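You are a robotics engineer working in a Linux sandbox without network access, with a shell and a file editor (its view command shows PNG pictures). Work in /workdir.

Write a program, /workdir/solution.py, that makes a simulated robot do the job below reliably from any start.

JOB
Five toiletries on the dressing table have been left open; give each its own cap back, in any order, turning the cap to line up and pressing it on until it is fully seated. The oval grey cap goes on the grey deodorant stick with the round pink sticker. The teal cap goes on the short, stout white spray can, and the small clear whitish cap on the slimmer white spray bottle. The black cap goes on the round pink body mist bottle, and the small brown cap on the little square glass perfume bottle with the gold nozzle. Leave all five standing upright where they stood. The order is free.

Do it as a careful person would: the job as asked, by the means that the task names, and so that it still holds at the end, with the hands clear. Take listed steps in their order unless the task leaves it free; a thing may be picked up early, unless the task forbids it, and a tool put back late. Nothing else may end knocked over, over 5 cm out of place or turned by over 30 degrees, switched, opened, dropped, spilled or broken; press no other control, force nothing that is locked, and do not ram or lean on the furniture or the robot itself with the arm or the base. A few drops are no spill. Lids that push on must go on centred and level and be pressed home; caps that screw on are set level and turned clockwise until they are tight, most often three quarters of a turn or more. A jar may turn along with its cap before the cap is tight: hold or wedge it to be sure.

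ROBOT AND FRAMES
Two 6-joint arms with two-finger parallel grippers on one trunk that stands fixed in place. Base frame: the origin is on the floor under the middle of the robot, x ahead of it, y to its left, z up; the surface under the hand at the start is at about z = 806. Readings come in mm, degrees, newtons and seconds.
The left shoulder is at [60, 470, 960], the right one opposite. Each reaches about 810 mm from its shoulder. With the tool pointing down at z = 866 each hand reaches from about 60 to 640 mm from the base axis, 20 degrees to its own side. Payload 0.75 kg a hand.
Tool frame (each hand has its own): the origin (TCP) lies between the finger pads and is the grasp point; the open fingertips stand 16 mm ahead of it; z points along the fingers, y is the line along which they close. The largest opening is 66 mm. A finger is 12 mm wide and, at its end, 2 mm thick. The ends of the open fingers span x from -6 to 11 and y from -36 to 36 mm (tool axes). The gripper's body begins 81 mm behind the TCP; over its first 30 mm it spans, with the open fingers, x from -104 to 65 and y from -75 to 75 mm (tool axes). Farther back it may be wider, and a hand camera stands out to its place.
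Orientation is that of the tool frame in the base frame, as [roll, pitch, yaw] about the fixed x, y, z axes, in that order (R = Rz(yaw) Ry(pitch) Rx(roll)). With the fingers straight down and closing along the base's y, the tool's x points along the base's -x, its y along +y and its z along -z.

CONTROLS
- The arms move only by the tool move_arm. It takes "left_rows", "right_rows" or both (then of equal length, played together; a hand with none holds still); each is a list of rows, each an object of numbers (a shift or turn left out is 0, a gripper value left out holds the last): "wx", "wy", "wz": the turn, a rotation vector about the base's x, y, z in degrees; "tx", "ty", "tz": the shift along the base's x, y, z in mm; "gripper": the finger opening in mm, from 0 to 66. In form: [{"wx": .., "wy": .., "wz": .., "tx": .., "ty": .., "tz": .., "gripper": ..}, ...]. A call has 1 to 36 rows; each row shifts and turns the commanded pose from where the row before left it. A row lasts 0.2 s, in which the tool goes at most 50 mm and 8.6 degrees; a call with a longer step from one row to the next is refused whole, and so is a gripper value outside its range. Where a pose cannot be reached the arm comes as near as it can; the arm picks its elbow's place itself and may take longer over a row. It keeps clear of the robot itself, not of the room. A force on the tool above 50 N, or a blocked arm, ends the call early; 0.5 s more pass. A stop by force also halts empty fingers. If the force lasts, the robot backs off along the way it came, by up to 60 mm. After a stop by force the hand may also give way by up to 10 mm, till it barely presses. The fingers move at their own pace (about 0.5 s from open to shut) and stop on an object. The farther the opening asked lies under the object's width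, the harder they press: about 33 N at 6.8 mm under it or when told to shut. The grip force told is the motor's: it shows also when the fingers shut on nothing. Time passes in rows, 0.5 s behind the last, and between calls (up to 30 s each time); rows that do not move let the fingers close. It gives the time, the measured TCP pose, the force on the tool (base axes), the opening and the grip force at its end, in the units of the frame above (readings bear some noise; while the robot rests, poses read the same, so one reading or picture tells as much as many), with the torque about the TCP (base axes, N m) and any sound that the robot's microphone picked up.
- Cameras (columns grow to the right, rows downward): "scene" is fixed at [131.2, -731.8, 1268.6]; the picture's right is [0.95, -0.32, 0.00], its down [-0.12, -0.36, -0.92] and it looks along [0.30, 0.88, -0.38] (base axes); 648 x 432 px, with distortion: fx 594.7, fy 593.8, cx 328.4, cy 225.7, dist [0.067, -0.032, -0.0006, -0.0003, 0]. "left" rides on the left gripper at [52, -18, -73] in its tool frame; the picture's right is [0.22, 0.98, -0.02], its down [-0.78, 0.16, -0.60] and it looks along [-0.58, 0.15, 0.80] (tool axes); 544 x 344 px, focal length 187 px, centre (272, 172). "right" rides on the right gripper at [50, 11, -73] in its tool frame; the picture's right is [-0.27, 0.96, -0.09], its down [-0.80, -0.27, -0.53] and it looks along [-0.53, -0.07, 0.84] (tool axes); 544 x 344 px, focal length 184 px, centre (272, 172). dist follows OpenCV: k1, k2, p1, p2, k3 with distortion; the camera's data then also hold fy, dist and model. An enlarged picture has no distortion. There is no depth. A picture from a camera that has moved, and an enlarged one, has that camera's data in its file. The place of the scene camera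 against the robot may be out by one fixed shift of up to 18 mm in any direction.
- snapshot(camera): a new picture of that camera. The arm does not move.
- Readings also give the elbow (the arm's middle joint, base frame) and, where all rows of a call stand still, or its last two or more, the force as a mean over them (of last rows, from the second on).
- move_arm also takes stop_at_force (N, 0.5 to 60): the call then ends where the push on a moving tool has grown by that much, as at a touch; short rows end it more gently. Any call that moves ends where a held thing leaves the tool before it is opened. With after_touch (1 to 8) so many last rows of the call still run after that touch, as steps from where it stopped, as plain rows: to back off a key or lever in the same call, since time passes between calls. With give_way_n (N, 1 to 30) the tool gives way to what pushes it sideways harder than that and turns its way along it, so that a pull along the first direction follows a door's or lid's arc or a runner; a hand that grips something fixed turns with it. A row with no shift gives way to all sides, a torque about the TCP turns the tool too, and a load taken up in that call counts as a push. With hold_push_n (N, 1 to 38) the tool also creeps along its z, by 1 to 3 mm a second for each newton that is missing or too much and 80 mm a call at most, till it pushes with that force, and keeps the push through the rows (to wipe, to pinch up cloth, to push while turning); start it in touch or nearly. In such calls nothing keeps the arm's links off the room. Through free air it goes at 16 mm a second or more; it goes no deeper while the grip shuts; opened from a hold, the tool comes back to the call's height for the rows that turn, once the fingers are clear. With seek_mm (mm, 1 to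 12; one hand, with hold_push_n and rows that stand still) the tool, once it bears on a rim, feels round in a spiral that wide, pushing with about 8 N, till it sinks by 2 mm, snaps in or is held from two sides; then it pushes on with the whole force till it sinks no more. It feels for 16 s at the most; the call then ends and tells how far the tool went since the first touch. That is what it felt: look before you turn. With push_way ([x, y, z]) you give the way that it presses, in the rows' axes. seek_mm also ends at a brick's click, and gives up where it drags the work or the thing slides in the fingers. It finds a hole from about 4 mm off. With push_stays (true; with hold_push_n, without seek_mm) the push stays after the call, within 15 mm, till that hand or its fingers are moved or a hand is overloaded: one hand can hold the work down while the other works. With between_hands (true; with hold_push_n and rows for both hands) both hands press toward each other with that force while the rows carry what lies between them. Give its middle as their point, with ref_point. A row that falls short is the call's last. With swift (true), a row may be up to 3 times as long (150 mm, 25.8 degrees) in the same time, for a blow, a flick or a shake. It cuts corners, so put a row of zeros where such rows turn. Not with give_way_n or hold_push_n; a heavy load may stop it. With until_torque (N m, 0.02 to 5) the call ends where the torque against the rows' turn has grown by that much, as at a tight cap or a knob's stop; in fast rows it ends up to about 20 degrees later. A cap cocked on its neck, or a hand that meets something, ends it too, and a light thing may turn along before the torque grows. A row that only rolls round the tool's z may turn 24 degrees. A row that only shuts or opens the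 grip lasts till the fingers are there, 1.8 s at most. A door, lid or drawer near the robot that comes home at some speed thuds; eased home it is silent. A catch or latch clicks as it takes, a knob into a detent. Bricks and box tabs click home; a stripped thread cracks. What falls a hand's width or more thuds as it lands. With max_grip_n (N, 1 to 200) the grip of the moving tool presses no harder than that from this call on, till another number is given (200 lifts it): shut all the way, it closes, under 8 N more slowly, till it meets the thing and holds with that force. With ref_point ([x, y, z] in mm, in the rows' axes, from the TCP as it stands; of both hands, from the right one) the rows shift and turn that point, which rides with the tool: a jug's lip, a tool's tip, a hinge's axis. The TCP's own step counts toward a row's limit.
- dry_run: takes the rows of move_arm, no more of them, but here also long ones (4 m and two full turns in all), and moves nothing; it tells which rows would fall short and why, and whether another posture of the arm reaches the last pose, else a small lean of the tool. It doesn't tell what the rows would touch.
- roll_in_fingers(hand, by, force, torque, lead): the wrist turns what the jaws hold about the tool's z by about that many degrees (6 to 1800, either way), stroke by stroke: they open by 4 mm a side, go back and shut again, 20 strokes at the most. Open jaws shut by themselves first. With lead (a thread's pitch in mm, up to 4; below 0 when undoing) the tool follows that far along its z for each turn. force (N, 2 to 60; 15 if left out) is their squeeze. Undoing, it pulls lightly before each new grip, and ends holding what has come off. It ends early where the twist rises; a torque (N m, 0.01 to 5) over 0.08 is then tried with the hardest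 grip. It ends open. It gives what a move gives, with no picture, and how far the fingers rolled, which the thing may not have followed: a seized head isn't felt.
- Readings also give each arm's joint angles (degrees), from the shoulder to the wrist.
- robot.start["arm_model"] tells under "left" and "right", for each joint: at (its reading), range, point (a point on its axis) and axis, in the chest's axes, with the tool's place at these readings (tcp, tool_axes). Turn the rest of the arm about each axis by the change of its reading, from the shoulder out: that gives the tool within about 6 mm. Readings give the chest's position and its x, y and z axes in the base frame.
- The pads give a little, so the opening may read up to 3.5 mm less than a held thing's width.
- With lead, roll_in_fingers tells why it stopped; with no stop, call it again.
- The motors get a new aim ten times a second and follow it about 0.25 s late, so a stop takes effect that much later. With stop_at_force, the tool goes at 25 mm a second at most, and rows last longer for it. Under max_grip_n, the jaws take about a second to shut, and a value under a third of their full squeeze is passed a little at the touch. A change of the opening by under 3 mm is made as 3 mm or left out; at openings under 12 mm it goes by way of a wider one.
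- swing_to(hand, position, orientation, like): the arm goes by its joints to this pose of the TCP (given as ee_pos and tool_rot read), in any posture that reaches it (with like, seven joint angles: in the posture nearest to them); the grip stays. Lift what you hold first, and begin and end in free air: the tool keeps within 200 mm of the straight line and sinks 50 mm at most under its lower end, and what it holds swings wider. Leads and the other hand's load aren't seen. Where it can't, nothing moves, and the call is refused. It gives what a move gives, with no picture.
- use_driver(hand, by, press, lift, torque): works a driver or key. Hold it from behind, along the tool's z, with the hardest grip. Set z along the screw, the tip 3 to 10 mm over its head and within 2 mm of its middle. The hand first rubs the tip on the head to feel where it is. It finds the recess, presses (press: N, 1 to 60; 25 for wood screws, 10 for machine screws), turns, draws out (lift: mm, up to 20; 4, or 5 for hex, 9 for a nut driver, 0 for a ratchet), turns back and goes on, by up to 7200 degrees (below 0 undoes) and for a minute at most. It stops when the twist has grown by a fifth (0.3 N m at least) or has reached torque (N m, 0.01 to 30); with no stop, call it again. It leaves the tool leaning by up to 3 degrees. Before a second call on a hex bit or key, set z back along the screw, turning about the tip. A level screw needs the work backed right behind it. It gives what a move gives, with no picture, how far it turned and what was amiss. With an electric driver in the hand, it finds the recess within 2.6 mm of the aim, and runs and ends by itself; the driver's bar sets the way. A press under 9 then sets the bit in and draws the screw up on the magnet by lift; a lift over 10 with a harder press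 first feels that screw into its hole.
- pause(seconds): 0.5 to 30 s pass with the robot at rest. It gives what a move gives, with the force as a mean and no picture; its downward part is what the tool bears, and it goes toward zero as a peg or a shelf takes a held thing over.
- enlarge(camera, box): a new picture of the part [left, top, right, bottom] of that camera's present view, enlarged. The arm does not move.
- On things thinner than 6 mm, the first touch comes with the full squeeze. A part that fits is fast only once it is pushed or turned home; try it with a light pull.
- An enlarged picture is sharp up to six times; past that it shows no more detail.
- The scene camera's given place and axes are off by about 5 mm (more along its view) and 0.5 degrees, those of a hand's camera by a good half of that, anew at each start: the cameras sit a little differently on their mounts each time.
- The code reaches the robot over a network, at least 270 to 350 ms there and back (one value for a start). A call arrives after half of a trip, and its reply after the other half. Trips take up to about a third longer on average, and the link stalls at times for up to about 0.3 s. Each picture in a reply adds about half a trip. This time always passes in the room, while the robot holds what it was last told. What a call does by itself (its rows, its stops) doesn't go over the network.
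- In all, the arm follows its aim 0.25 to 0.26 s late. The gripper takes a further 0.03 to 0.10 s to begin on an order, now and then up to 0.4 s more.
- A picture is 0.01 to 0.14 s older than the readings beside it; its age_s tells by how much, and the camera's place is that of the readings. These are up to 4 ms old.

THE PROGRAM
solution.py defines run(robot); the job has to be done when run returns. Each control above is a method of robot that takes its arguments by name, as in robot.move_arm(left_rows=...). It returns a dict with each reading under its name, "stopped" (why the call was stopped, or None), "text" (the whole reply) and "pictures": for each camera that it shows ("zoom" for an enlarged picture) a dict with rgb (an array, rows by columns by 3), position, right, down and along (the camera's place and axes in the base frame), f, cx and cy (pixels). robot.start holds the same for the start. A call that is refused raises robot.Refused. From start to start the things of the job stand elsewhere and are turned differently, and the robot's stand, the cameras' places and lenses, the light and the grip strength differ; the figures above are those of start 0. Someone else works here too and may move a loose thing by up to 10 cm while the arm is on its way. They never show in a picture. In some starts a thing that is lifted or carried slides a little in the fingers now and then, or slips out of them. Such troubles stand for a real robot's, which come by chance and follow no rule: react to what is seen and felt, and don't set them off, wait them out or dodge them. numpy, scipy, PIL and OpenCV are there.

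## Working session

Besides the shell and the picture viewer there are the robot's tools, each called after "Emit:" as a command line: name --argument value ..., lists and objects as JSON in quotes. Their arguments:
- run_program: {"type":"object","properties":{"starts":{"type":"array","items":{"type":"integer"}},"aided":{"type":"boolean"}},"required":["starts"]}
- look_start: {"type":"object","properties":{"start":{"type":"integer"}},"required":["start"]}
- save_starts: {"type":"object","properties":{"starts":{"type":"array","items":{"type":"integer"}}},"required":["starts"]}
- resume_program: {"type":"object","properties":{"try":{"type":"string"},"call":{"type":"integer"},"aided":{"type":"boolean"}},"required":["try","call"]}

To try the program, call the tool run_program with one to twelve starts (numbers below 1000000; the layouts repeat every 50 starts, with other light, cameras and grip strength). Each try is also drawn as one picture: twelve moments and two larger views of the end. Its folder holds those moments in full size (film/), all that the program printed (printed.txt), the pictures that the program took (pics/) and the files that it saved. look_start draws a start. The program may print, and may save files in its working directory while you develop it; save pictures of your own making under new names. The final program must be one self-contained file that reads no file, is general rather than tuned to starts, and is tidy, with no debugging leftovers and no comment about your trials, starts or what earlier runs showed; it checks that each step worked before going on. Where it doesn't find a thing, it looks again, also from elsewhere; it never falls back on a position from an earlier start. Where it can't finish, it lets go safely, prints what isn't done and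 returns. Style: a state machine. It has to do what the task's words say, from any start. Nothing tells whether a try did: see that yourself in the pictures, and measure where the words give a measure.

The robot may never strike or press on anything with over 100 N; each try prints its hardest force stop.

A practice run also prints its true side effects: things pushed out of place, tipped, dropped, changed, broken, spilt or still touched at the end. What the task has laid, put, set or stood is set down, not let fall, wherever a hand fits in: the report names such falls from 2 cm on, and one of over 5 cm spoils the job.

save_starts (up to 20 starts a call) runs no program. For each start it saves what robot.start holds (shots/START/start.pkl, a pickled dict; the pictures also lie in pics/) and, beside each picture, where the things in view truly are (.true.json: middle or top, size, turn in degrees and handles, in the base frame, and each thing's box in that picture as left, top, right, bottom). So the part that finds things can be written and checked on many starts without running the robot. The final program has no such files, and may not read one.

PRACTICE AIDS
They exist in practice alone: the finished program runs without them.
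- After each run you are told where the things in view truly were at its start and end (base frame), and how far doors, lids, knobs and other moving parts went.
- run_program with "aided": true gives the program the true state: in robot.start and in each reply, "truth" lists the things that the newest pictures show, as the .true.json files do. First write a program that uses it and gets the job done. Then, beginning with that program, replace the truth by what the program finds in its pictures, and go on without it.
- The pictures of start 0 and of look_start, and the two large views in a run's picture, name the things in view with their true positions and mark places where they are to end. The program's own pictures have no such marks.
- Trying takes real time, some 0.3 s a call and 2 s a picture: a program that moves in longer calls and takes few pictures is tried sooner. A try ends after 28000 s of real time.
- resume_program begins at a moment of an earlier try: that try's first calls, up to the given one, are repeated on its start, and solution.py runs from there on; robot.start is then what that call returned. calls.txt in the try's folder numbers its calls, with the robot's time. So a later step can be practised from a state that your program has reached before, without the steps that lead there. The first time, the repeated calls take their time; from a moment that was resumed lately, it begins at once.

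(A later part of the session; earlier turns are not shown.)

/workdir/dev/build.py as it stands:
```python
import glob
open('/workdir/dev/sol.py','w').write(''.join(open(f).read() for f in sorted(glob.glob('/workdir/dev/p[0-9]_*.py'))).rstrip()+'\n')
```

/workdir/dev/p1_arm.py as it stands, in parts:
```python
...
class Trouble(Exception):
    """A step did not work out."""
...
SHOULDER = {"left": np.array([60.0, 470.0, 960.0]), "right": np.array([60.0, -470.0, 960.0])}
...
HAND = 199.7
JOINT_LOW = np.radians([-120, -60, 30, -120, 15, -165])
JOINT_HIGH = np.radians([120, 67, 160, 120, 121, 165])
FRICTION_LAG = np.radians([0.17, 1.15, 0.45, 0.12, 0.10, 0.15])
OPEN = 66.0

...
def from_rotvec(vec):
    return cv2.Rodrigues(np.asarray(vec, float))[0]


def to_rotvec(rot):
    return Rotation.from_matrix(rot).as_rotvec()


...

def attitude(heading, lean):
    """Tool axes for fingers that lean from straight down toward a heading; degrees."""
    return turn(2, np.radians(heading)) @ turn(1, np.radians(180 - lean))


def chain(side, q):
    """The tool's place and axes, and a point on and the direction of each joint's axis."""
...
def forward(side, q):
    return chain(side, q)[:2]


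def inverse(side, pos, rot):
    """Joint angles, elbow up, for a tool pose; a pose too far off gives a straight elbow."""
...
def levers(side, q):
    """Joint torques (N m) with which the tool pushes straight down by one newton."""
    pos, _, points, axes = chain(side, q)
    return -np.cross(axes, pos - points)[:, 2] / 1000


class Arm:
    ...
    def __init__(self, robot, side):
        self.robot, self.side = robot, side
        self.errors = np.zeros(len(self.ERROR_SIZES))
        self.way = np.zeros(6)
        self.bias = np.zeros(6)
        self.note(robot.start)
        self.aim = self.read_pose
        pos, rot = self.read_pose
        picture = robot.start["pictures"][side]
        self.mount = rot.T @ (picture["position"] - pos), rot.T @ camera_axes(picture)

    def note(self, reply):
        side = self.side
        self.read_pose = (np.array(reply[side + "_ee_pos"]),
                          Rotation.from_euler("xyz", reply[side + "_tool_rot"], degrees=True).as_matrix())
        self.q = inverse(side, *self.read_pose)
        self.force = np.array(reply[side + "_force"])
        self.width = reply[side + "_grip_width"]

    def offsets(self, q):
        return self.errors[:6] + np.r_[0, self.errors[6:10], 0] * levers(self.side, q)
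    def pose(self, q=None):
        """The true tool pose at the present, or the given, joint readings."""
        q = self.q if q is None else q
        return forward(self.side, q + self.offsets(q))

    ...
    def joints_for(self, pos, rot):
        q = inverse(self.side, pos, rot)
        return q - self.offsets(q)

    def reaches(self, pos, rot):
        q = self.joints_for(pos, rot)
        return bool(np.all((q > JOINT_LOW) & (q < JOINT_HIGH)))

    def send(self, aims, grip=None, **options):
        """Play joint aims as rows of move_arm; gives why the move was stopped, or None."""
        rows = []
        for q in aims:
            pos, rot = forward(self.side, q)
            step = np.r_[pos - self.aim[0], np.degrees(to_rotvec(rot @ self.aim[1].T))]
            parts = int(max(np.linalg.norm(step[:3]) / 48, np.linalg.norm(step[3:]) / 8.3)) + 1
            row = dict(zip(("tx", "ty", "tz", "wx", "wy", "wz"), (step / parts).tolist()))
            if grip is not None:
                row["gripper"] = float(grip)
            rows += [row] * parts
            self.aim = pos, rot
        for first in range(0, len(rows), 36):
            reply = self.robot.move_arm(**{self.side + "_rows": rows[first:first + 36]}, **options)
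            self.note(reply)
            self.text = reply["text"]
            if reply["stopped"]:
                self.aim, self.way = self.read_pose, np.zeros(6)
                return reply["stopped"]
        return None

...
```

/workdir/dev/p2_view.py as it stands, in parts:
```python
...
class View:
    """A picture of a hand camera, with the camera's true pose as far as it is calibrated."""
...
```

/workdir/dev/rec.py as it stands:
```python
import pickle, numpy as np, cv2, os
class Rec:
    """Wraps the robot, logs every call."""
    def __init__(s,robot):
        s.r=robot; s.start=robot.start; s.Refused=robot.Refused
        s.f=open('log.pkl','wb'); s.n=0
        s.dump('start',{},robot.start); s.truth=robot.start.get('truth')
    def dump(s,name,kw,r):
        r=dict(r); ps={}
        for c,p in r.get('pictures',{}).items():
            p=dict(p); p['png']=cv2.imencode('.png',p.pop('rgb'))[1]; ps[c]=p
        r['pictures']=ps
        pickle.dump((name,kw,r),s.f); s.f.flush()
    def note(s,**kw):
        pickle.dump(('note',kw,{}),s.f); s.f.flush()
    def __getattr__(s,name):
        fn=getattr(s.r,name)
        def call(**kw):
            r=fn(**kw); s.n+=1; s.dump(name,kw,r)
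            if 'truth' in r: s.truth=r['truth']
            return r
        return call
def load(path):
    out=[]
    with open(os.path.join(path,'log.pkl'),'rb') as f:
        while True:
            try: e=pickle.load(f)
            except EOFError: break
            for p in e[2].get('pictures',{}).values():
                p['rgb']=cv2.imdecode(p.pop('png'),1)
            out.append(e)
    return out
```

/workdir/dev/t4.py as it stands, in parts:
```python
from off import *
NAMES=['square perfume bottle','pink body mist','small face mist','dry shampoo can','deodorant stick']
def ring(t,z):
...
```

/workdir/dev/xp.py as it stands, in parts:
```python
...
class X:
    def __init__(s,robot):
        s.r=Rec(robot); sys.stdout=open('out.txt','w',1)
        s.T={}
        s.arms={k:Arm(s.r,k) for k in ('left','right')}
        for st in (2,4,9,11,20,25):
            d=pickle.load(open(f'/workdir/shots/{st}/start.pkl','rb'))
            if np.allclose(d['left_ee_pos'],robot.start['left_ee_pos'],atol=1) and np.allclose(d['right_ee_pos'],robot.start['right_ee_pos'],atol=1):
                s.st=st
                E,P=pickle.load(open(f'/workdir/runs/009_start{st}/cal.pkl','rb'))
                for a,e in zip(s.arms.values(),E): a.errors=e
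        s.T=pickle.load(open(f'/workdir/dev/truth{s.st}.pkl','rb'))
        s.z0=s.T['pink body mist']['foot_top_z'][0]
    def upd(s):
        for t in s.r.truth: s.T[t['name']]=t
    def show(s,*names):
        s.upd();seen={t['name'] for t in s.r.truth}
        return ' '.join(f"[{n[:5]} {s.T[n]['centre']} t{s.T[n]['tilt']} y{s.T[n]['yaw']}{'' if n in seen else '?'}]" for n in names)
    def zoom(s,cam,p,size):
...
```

View /workdir/dev/m.png

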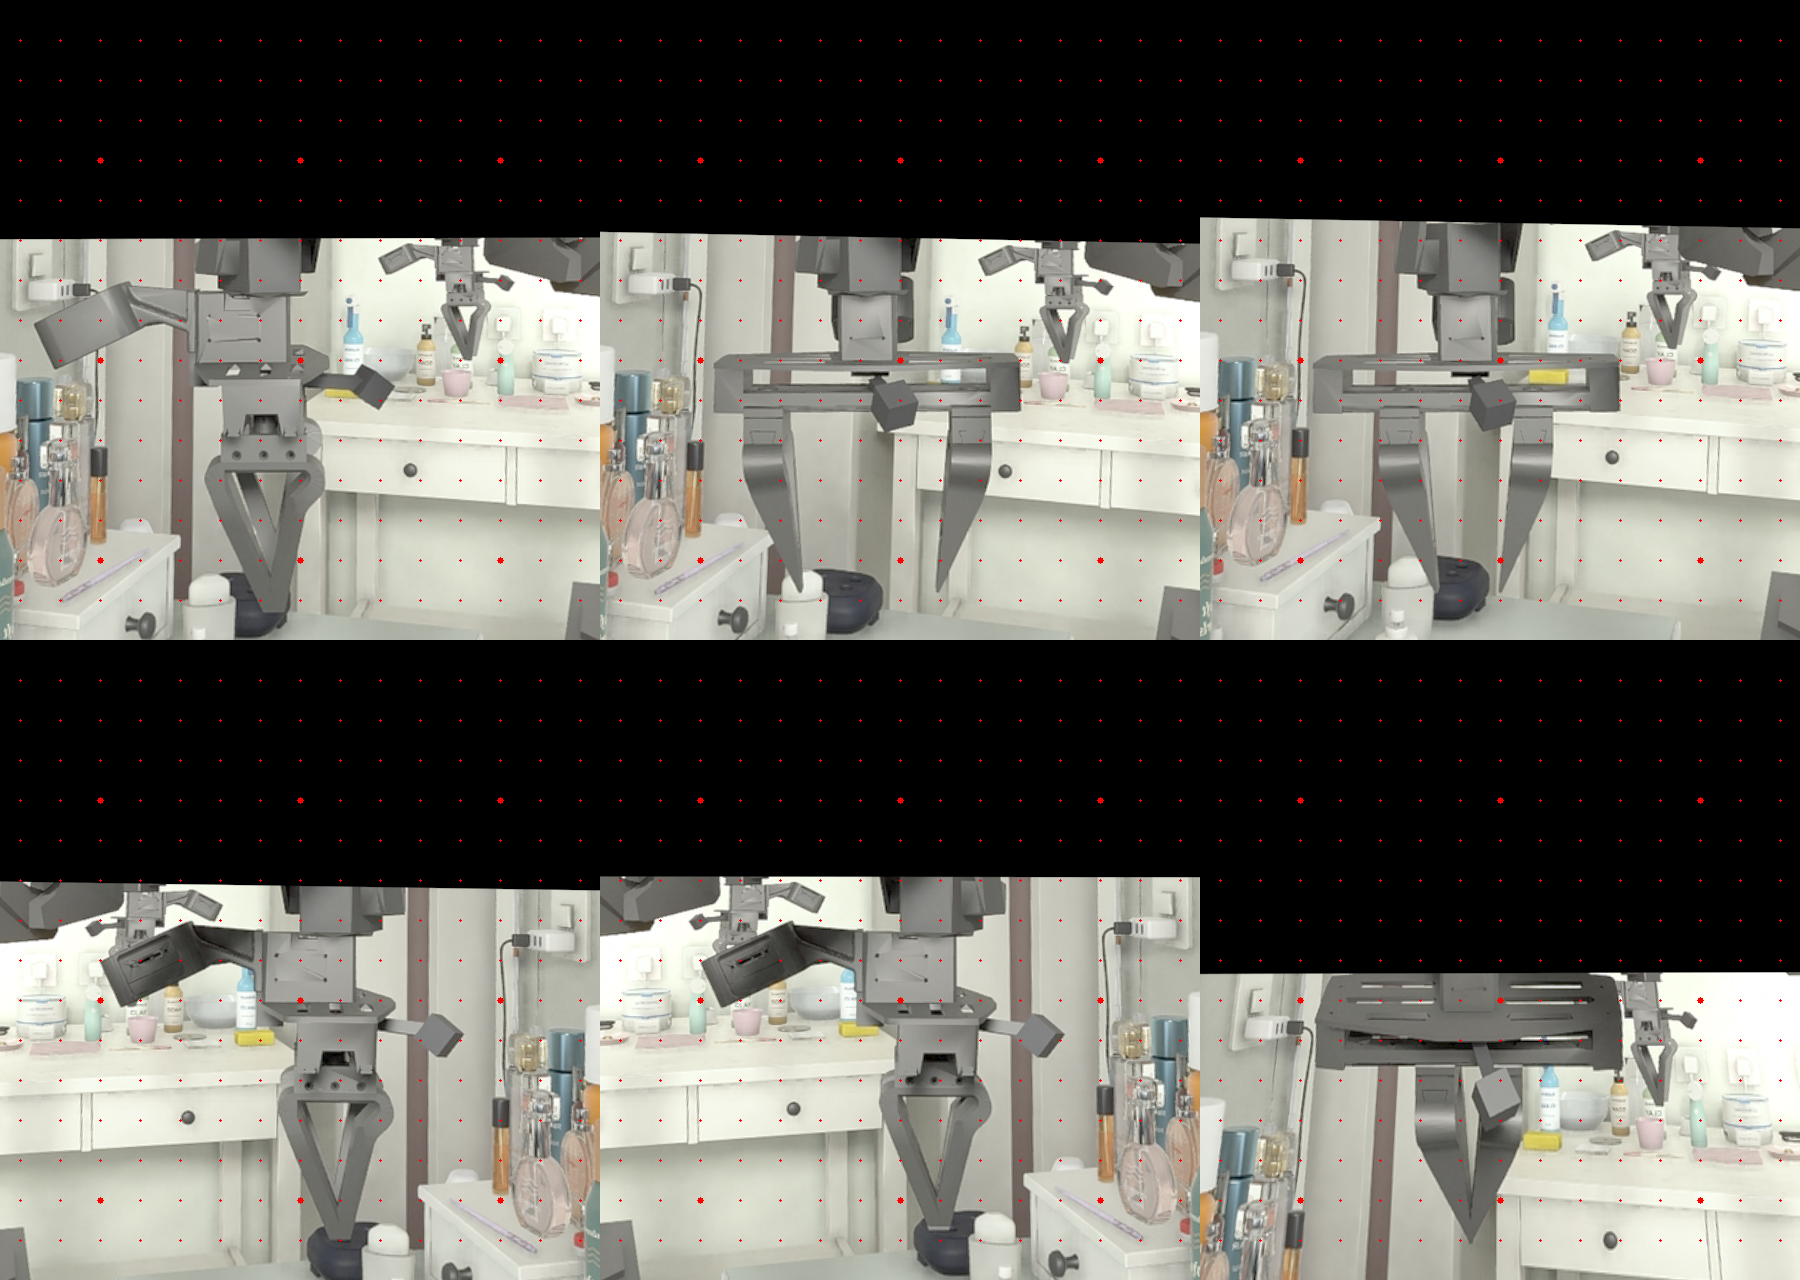

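```bash
cd /workdir && python3 - <<'E'
s=open('dev/p1_arm.py').read()
s=s.replace('''JOINT_LOW = np.radians([-120, -60, 30, -120, 15, -165])
JOINT_HIGH = np.radians([120, 67, 160, 120, 121, 165])
FRICTION_LAG = np.radians([0.17, 1.15, 0.45, 0.12, 0.10, 0.15])
''','''JOINT_LOW = np.radians([-120, -60, 27, -120, 10, -165])
JOINT_HIGH = np.radians([120, 67, 160, 120, 121, 165])
FRICTION_LAG = np.radians([0.08, 0.95, 0.38, 0.10, 0.06, 0.10])
STIFFNESS = np.array([300.0, 220.0, 380.0, 200.0, 200.0, 100.0])  # N m a radian
NIMBLE = np.array([1.0, 0.0, 0.0, 1.0, 1.0, 0.0])  # joints with little friction, for fine corrections
''')
s=s.replace("        self.bias = np.zeros(6)\n","        self.trim = np.zeros(6)\n")
i=s.index("    def send(")
s=s[:i]+'''    def play(self, rows, **options):
        for first in range(0, len(rows), 36):
            reply = self.robot.move_arm(**{self.side + "_rows": rows[first:first + 36]}, **options)
            self.note(reply)
            if reply["stopped"]:
                self.aim, self.way = self.read_pose, np.zeros(6)
                raise Trouble(f"the {self.side} arm was stopped: {reply['stopped']}")

    def send(self, aims, grip=None):
        """Play joint aims as rows of move_arm."""
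        rows = []
        for q in aims:
            pos, rot = forward(self.side, q)
            step = np.r_[pos - self.aim[0], np.degrees(to_rotvec(rot @ self.aim[1].T))]
            parts = int(max(np.linalg.norm(step[:3]) / 48, np.linalg.norm(step[3:]) / 8.3)) + 1
            row = dict(zip(("tx", "ty", "tz", "wx", "wy", "wz"), (step / parts).tolist()))
            if grip is not None:
                row["gripper"] = float(grip)
            rows += [row] * parts
            self.aim = pos, rot
        self.play(rows)

    def follow(self, path, grip=None):
        """Go through joint angles, each aim leading by the lag that friction gives its joint."""
        aims, last = [], self.q
        for q in path:
            moves = np.abs(q - last) > np.radians(0.1)
            self.way = np.where(moves, np.sign(q - last), self.way)
            last = np.where(moves, q, last)
            aims.append(q + self.way * FRICTION_LAG)
        self.send(aims + aims[-1:], grip)
        (pos, rot), (read_pos, read_rot) = forward(self.side, path[-1]), self.read_pose
        self.aim = self.aim[0] + read_pos - pos, read_rot @ rot.T @ self.aim[1]
        self.trim = np.zeros(6)

    def move(self, pos, rot, pace=20.0, grip=None):
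        """Go along a straight line; pace is mm a row."""
        here, axes = self.pose()
        spin = to_rotvec(rot @ axes.T)
        shares = eased(max(np.linalg.norm(pos - here) / pace, np.linalg.norm(spin) / np.radians(5)))
        self.follow([self.joints_for(here + s * (pos - here), from_rotvec(s * spin) @ axes) for s in shares], grip)

    def travel(self, pos, rot, grip=None):
        """Go by the joints, which keeps the wrist from flipping, without sinking on the way."""
        here, goal, path = self.pose()[0], self.joints_for(pos, rot), []
        for s in eased(max(np.linalg.norm(pos - here) / 25, np.abs(goal - self.q).max() / np.radians(5))):
            place, axes = self.pose(self.q + s * (goal - self.q))
            path.append(self.joints_for(np.r_[place[:2], here[2] + s * (pos[2] - here[2])], axes))
        self.follow(path, grip)

    def edge_to(self, pos, rot, push=0.0):
        """One small step of a descent, pressing down with push newtons; sideways misses are trimmed out."""
        q = self.joints_for(pos, rot)
        begin = inverse(self.side, *self.aim)
        end = q + self.way * FRICTION_LAG + self.trim + push * levers(self.side, q) / STIFFNESS
        self.send([begin + s * (end - begin) for s in (0.4, 0.8, 1.0)])
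        tcp, _, points, axes = chain(self.side, self.q)
        miss = (pos - self.pose()[0])[:2]
        self.trim += 0.6 * np.linalg.pinv(np.cross(axes, tcp - points)[:, :2].T * NIMBLE) @ miss
        return np.linalg.norm(miss)

    def relax(self):
        """Take the push off whatever the tool bears on."""
        begin, self.way = inverse(self.side, *self.aim), np.zeros(6)
        self.send([begin + s * (self.q - begin) for s in eased(2)])

    def grip(self, width, force=200):
        self.play([{"gripper": float(width)}], max_grip_n=force)

    def look(self):
        return View(self, self.robot.snapshot(camera=self.side)["pictures"][self.side])


'''
s=s.replace('''        self.width = reply[side + "_grip_width"]
''','''        self.width = reply[side + "_grip_width"]
        self.heard = reply.get("heard")
''')
s=s.replace('''def attitude(''','''def eased(rows):
    """Shares of a way, row by row, for a move that starts and ends softly."""
    return (1 - np.cos(np.linspace(0, np.pi, int(rows) + 3)[1:])) / 2


def attitude(''')
open('dev/p1_arm.py','w').write(s)
E
cat > dev/p5_plan.py <<'E'
# ------------------------------------------------------------------ planning

PINCH = np.array([0.0, 0.0, 6.0])  # the point of the pads that is laid on a cap's axis


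def hand_balls(width):
    """The hand as balls (x, y, z, radius) in the tool frame."""
    half = width / 2
    side = [(0, half + 2, 11, 7), (0, half + 4, -6, 11), (8, half + 8, -25, 12), (-8, half + 8, -25, 12),
            (16, half + 15, -45, 15), (-16, half + 15, -45, 15), (0, half + 15, -66, 20),
            (10, 65, -88, 16), (-10, 65, -88, 16), (12, 40, -90, 17), (-12, 40, -90, 17),
            (55, 13, -85, 16), (-100, 12, -112, 18), (-75, 12, -123, 18)]
    middle = [(28, 0, -90, 14), (-48, 0, -124, 18), (0, 0, -115, 32), (0, 0, -160, 44), (0, 0, -205, 46)]
    return np.vstack([side, np.multiply(side, [1, -1, 1, 1]), middle])


def clearance(pos, rot, width, columns):
    """The least gap between the hand and upright columns (x, y, top, radius)."""
    balls = hand_balls(width)
    apart = (balls[:, :3] @ rot.T + pos)[:, None] - columns[:, :3]
    sideways = np.linalg.norm(apart[..., :2], axis=-1) - columns[:, 3]
    return (np.hypot(np.maximum(sideways, 0), np.maximum(apart[..., 2], 0)) - balls[:, 3:]).min()


def bearing(arm, point):
    return np.degrees(np.arctan2(*(point[:2] - SHOULDER[arm.side][:2])[::-1]))


def best_heading(arm, point, top, lean, width, columns, yaw=None, straight=1.0):
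    """Cost and heading of the best way to bring the pinch down on a point from the height top."""
    outward = bearing(arm, point)
    sways = np.arange(-105, 106, 15) if yaw is None else (yaw - outward) % 180 - np.array([0, 180])
    best = np.inf, outward
    for sway in sways:
        rot = attitude(outward + sway, lean)
        low = point - rot @ PINCH
        high = np.r_[low[:2], top]
        if arm.reaches(low, rot) and arm.reaches(high, rot):
            q = np.degrees(arm.joints_for(low, rot))
            gap = clearance(low, rot, width, columns)
            cost = (max(0, 30 - gap) / 10) ** 3 + (max(0, 35 - q[4]) / 10) ** 2 + (max(0, 60 - q[2]) / 15) ** 2
            cost += straight * (sway / 60) ** 2 * (0.3 + lean / 20)
            best = min(best, (cost, outward + sway))
    return best


E
python3 dev/build.py
cat > solution.py <<'E'
import sys; sys.path.insert(0,'/workdir/dev')
from xp import *
NAMES=['square perfume bottle','pink body mist','small face mist','dry shampoo can','deodorant stick']
def run(robot):
    x=X(robot);z0=x.z0;H=z0+185
    def park(a):
        p=np.array([280,420,z0+240.]) if a.side=='left' else np.array([270,-320,z0+240.])
        if np.linalg.norm(a.pose()[0]-p)>30: a.travel(p,attitude(bearing(a,p),0))
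    for a in x.arms.values(): park(a)
    for name in NAMES:
      try:
        cap=x.T[name+' cap'];b=x.T[name];oval=name==NAMES[4]
        cols=lambda skip:np.array([[*t['centre'][:2],t['foot_top_z'][1]+(14 if n in NAMES else 0),min(35,max(t['size'][:2])/2)] for n,t in x.T.items() if 'size' in t and n not in skip])
        g=np.r_[cap['centre'][:2],z0+19];top=np.r_[b['centre'][:2],b['foot_top_z'][1]];w=cap['size'][1]+18
        opts=[]
        for a in x.arms.values():
            for lean in range(0,51,5):
                c1,h1=best_heading(a,g,H,lean,w,cols([name+' cap']),cap['yaw'] if oval else None,0.3)
                c2,h2=best_heading(a,top+[0,0,5],H,lean,w,cols([name,name+' cap']),b['yaw'] if oval else None)
                opts.append((c1+c2+((lean-15)/25)**2,a.side,lean,h1,h2,c1,c2))
        _,side,lean,h1,h2,_,_=min(opts);a=x.arms[side];print(name,cap['size'],b['size'],side,np.array(min(opts)[2:]))
        park(x.arms['left' if side=='right' else 'right'])
        R=attitude(h1,lean);p=g-R@PINCH
        a.travel(np.r_[p[:2],H],R,grip=w);x.zoom(side,g,70)
        a.move(p+[0,0,40],R);x.zoom(side,g,70);e=a.pose()[0]-p
        a.move(p,R,pace=10);print(' pick err',e,a.pose()[0]-p,np.degrees(a.q));x.zoom(side,g,70)
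        a.grip(0);x.zoom(side,g,70);print(' width',a.width)
        HS=[]
        def held():
            x.zoom(side,a.pose()[0]-[0,0,15],80);x.upd();HS.append(a.pose()[1].T@(np.array(x.T[name+' cap']['centre'])-[0,0,cap['size'][2]/2]-a.pose()[0]));return np.mean(HS[-5:],0)
        a.move(np.r_[p[:2],H],R);h=held();print(' ',x.show(name+' cap'),a.width);HS=[]
        if oval: h2+=((b['yaw']-h2)-(x.T[name+' cap']['yaw']-h1)+90)%180-90
        R=attitude(h2,lean);b0=0 if oval else 14
        a.travel(np.r_[(top-R@h)[:2],H],R);h=held()
        a.move(top+[0,0,b0+28]-R@h,R);h=held()
        a.move(top+[0,0,b0+13]-R@h,R,pace=5);h=held()
        def rep(tag):
            x.zoom(side,a.pose()[0]-[0,0,20],80)
            print(' ',tag,a.pose()[0]+a.pose()[1]@h-top,a.force,a.width,x.show(name,name+' cap').replace('.0',''),a.heard or '')
        for dz in (9,6,3):
            a.edge_to(top+[0,0,b0+dz]-R@h,R);h=held();print('  hover',a.pose()[0]+a.pose()[1]@h-top,h)
        z=b0+3;f0=a.force[2]
        while z>-35:
            z-=3;a.edge_to(top+[0,0,z]-R@h,R);e=a.pose()[0]+a.pose()[1]@h-top;print('  z',z,e,a.force,a.heard or '')
            if e[2]-z>3: break
        rep('touch');zt=a.pose()[0][2]
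        for F in range(4,26,3):
            a.edge_to(np.r_[(top-R@h)[:2],a.pose()[0][2]],R,F);rep(f'F{F}')
            if a.pose()[0][2]<zt-10: break
        a.relax();rep('relax');p=a.pose()[0]
        a.move(p+[0,0,8],R,pace=4);rep('pull')
        a.move(p,R,pace=4);rep('down');a.relax()
        a.grip(w);rep('open')
        a.move(np.r_[p[:2],H],R);x.zoom(side,top,90);print('  end',x.show(name,name+' cap'),x.T[name+' cap']['foot_top_z'][0]-top[2])
      except Trouble as e:
        print('TROUBLE',e);a.grip(60);a.move(np.r_[a.pose()[0][:2],H],a.pose()[1])
E
```

```text
(no output)
```

Emit:
run_program --starts '[2,4,11]' --aided true

```text
start 2: the program ran to its end; ended at 370 s after 298 calls; force stops 0; side effects: none; picture: runs/014_start2/film.png
truly, at the start (base frame, mm): deodorant stick middle [470.0, 234.0, 842.0], turned -84.0 degrees; dry shampoo can middle [556.0, 12.0, 835.0], turned 13.0 degrees; small face mist middle [514.0, -170.0, 838.0], turned -74.0 degrees; pink body mist middle [398.0, -70.0, 840.0], turned -100.0 degrees; square perfume bottle middle [439.0, -228.0, 828.0], turned 73.0 degrees; dry shampoo can cap middle [352.0, 88.0, 809.0], turned -51.0 degrees; pink body mist spray button middle [398.0, -70.0, 897.0], slid to -0.0 (shut 0.0, open 4.0); deodorant stick cap middle [366.0, 170.0, 809.0], turned -80.0 degrees; small face mist cap middle [342.0, -32.0, 806.0], turned -77.0 degrees; dry shampoo can spray button middle [556.0, 12.0, 888.0], slid to -0.0 (shut 0.0, open 4.0); pink body mist cap middle [341.0, -137.0, 808.0], turned -52.0 degrees; green mousse can cap middle [634.0, 36.0, 1005.0], turned -117.0 degrees; square perfume bottle spray button middle [439.0, -228.0, 873.0], slid to -0.0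 (shut 0.0, open 4.0); lilac liner brush middle [610.0, 199.0, 897.0], turned -179.0 degrees; square perfume bottle cap middle [322.0, -224.0, 806.0], turned -86.0 degrees; round perfume bottle cap middle [650.0, 171.0, 1009.0], turned -99.0 degrees
truly, at the end (base frame, mm): deodorant stick middle [467.0, 236.0, 842.0], turned -84.0 degrees; dry shampoo can middle [559.0, 18.0, 835.0], turned 23.0 degrees; small face mist middle [514.0, -170.0, 838.0], turned -75.0 degrees; pink body mist middle [394.0, -71.0, 840.0], turned -99.0 degrees; square perfume bottle middle [436.0, -229.0, 828.0], turned 73.0 degrees; deodorant stick cap middle [467.0, 236.0, 884.0], turned 96.0 degrees; lilac liner brush middle [610.0, 199.0, 897.0], turned -179.0 degrees; round perfume bottle cap middle [650.0, 171.0, 1009.0], turned -99.0 degrees; round perfume bottle middle [650.0, 171.0, 947.0], turned -99.0 degrees; drop-shaped perfume bottle spray button middle [678.0, 232.0, 987.0], slid to -0.0 (shut 0.0, open 4.0); drop-shaped perfume bottle cap middle [678.0, 232.0, 988.0], turned -97.0 degrees; drop-shaped perfume bottle middle [678.0, 232.0, 936.0], turned -97.0 degrees; travel atomiser middle [671.0, 288.0, 932.0], turned -92.0 degrees; peach perfume bottle middle [695.0, 174.0, 941.0], turned -101.0 degrees; lip balm lid middle [658.0, 104.0, 905.0], turned -93.0 degrees; lip balm pot middle [658.0, 104.0, 900.0], turned -93.0 degrees
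truly, parts that move: pink body mist spray button slides from 0 (shut) to 4 (open) mm: -0 at the start, -0 to -0 on the way, -0 at the end; dry shampoo can spray button slides from 0 (shut) to 4 (open) mm: -0 at the start, -0 to -0 on the way, -0 at the end; square perfume bottle spray button slides from 0 (shut) to 4 (open) mm: -0 at the start, -0 to 0.7 on the way, -0 at the end; small face mist spray button slides from 0 (shut) to 4 (open) mm: -0 at the start, -0 to -0 on the way, -0 at the end; deodorant spray button slides from 0 (shut) to 3 (open) mm: -0 at the start, -0 to -0 on the way, -0 at the end; lotion pump slides from 0 (shut) to 9 (open) mm: -0 at the start, -0 to -0 on the way, -0 at the end; drop-shaped perfume bottle spray button slides from 0 (shut) to 4 (open) mm: -0 at the start, -0 to -0 on the way, -0 at the end; left small drawer slides from 0 (shut) to 147 (open) mm: 0 at the start, 0 to 0 on the way, 0 at the end

start 4: the program ran to its end; ended at 364 s after 295 calls; force stops 0; side effects: none; picture: runs/014_start4/film.png
truly, at the start (base frame, mm): deodorant stick middle [364.0, 179.0, 772.0], turned -111.0 degrees; dry shampoo can middle [474.0, 179.0, 767.0], turned 18.0 degrees; small face mist middle [460.0, -55.0, 770.0], turned -70.0 degrees; pink body mist middle [410.0, -130.0, 772.0], turned -143.0 degrees; square perfume bottle middle [472.0, -255.0, 760.0], turned 92.0 degrees; pink body mist spray button middle [410.0, -130.0, 826.0], slid to -0.0 (shut 0.0, open 4.0); small face mist spray button middle [460.0, -55.0, 823.0], slid to -0.0 (shut 0.0, open 4.0); setting spray cap middle [551.0, -243.0, 924.0], turned -133.0 degrees; square perfume bottle cap middle [293.0, -117.0, 740.0], turned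 -99.0 degrees; square perfume bottle spray button middle [472.0, -255.0, 802.0], slid to -0.0 (shut 0.0, open 4.0); pink body mist cap middle [305.0, -38.0, 742.0], turned -126.0 degrees; setting spray middle [551.0, -243.0, 869.0], turned -133.0 degrees; powder jar lid middle [569.0, -180.0, 846.0], turned -73.0 degrees; roll-on cap middle [534.0, -80.0, 807.0], turned -146.0 degrees; green mousse can cap middle [564.0, 142.0, 927.0], turned -135.0 degrees; deodorant spray button middle [586.0, -62.0, 898.0], slid to -0.0 (shut 0.0, open 3.0)
truly, at the end (base frame, mm): deodorant stick middle [364.0, 180.0, 772.0], turned -111.0 degrees; dry shampoo can middle [471.0, 180.0, 767.0], turned 18.0 degrees; small face mist middle [460.0, -54.0, 770.0], turned -71.0 degrees; pink body mist middle [411.0, -130.0, 772.0], turned -143.0 degrees; square perfume bottle middle [473.0, -256.0, 760.0], turned 89.0 degrees; deodorant stick cap middle [364.0, 180.0, 812.0], turned -111.0 degrees; dry shampoo can cap middle [471.0, 180.0, 818.0], turned -68.0 degrees; dry shampoo can spray button middle [471.0, 180.0, 817.0], slid to -0.0 (shut 0.0, open 4.0); green mousse can cap middle [564.0, 142.0, 927.0], turned -135.0 degrees; lilac liner brush middle [536.0, 288.0, 824.0], turned -175.0 degrees; green mousse can middle [564.0, 142.0, 822.0], turned -135.0 degrees; round perfume bottle cap middle [575.0, 264.0, 927.0], turned -95.0 degrees; round perfume bottle middle [575.0, 264.0, 870.0], turned -95.0 degrees; lip balm lid middle [588.0, 206.0, 833.0], turned -91.0 degrees; nail polish cap middle [575.0, 178.0, 766.0], turned -62.0 degrees; red-capped perfume bottle cap middle [623.0, 214.0, 900.0], turned -101.0 degrees
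truly, parts that move: pink body mist spray button slides from 0 (shut) to 4 (open) mm: -0 at the start, -0 to -0 on the way, -0 at the end; small face mist spray button slides from 0 (shut) to 4 (open) mm: -0 at the start, -0 to -0 on the way, -0 at the end; square perfume bottle spray button slides from 0 (shut) to 4 (open) mm: -0 at the start, -0 to -0 on the way, -0 at the end; deodorant spray button slides from 0 (shut) to 3 (open) mm: -0 at the start, -0 to -0 on the way, -0 at the end; curler handle turns from 0 (shut) to 15 (open) degrees: -0 at the start, -0 to -0 on the way, -0 at the end; right small drawer slides from 0 (shut) to 135 (open) mm: 0 at the start, 0 to 0 on the way, 0 at the end; dry shampoo can spray button slides from 0 (shut) to 4 (open) mm: -0 at the start, -0 to -0 on the way, -0 at the end; speaker play button slides from 0 (shut) to 1 (open) mm: -0 at the start, -0 to -0 on the way, -0 at the end

start 11: the program ran to its end; ended at 315 s after 258 calls; force stops 0; side effects: none; picture: runs/014_start11/film.png
truly, at the start (base frame, mm): deodorant stick middle [445.0, 316.0, 926.0], turned 62.0 degrees; dry shampoo can middle [567.0, -6.0, 919.0], turned 132.0 degrees; small face mist middle [516.0, -164.0, 923.0], turned 171.0 degrees; pink body mist middle [498.0, -253.0, 925.0], turned 28.0 degrees; square perfume bottle middle [387.0, -264.0, 911.0], turned -109.0 degrees; pink body mist cap middle [339.0, -125.0, 890.0], turned -154.0 degrees; dry shampoo can cap middle [375.0, 94.0, 891.0], turned -131.0 degrees; square perfume bottle spray button middle [387.0, -264.0, 960.0], slid to -0.0 (shut 0.0, open 5.0); small face mist cap middle [347.0, -2.0, 889.0], turned -54.0 degrees; square perfume bottle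 cap middle [325.0, -231.0, 888.0], turned -94.0 degrees; deodorant stick cap middle [381.0, 199.0, 891.0], turned -97.0 degrees; small face mist spray button middle [516.0, -164.0, 983.0], slid to -0.0 (shut 0.0, open 5.0); pink body mist spray button middle [498.0, -253.0, 988.0], slid to -0.0 (shut 0.0, open 5.0); dry shampoo can spray button middle [567.0, -6.0, 975.0], slid to -0.0 (shut 0.0, open 5.0); roll-on cap middle [598.0, -195.0, 966.0], turned -151.0 degrees; green mousse can cap middle [644.0, 39.0, 1099.0], turned -76.0 degrees
truly, at the end (base frame, mm): deodorant stick middle [445.0, 316.0, 926.0], turned 62.0 degrees; dry shampoo can middle [564.0, -8.0, 919.0], turned 130.0 degrees; small face mist middle [516.0, -164.0, 923.0], turned 172.0 degrees; pink body mist middle [499.0, -253.0, 925.0], turned 28.0 degrees; square perfume bottle middle [387.0, -264.0, 911.0], turned -112.0 degrees; deodorant stick cap middle [445.0, 316.0, 974.0], turned 63.0 degrees; square perfume bottle cap middle [387.0, -265.0, 959.0], turned -70.0 degrees; lilac liner brush middle [632.0, 206.0, 988.0], turned 179.0 degrees; portable radio speaker middle [585.0, 403.0, 894.0], turned -93.0 degrees; travel atomiser cap middle [697.0, 294.0, 1073.0], turned -94.0 degrees; travel atomiser middle [697.0, 294.0, 1025.0], turned -94.0 degrees; round perfume bottle middle [672.0, 175.0, 1041.0], turned -101.0 degrees; drop-shaped perfume bottle cap middle [702.0, 237.0, 1085.0], turned -98.0 degrees; drop-shaped perfume bottle spray button middle [702.0, 237.0, 1084.0], slid to -0.0 (shut 0.0, open 5.0); drop-shaped perfume bottle middle [702.0, 237.0, 1030.0], turned -98.0 degrees; round perfume bottle cap middle [672.0, 175.0, 1107.0], turned -101.0 degrees
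truly, parts that move: square perfume bottle spray button slides from 0 (shut) to 5 (open) mm: -0 at the start, -0 to -0 on the way, -0 at the end; small face mist spray button slides from 0 (shut) to 5 (open) mm: -0 at the start, -0 to -0 on the way, -0 at the end; pink body mist spray button slides from 0 (shut) to 5 (open) mm: -0 at the start, -0 to -0 on the way, -0 at the end; dry shampoo can spray button slides from 0 (shut) to 5 (open) mm: -0 at the start, -0 to -0 on the way, -0 at the end; wide table drawer slides from 0 (shut) to 300 (open) mm: -0 at the start, -0 to -0 on the way, -0 at the end; deodorant spray button slides from 0 (shut) to 3 (open) mm: -0 at the start, -0 to -0 on the way, -0 at the end; lotion pump slides from 0 (shut) to 10 (open) mm: -0 at the start, -0 to -0 on the way, -0 at the end; drop-shaped perfume bottle spray button slides from 0 (shut) to 5 (open) mm: -0 at the start, -0 to -0 on the way, -0 at the end
```

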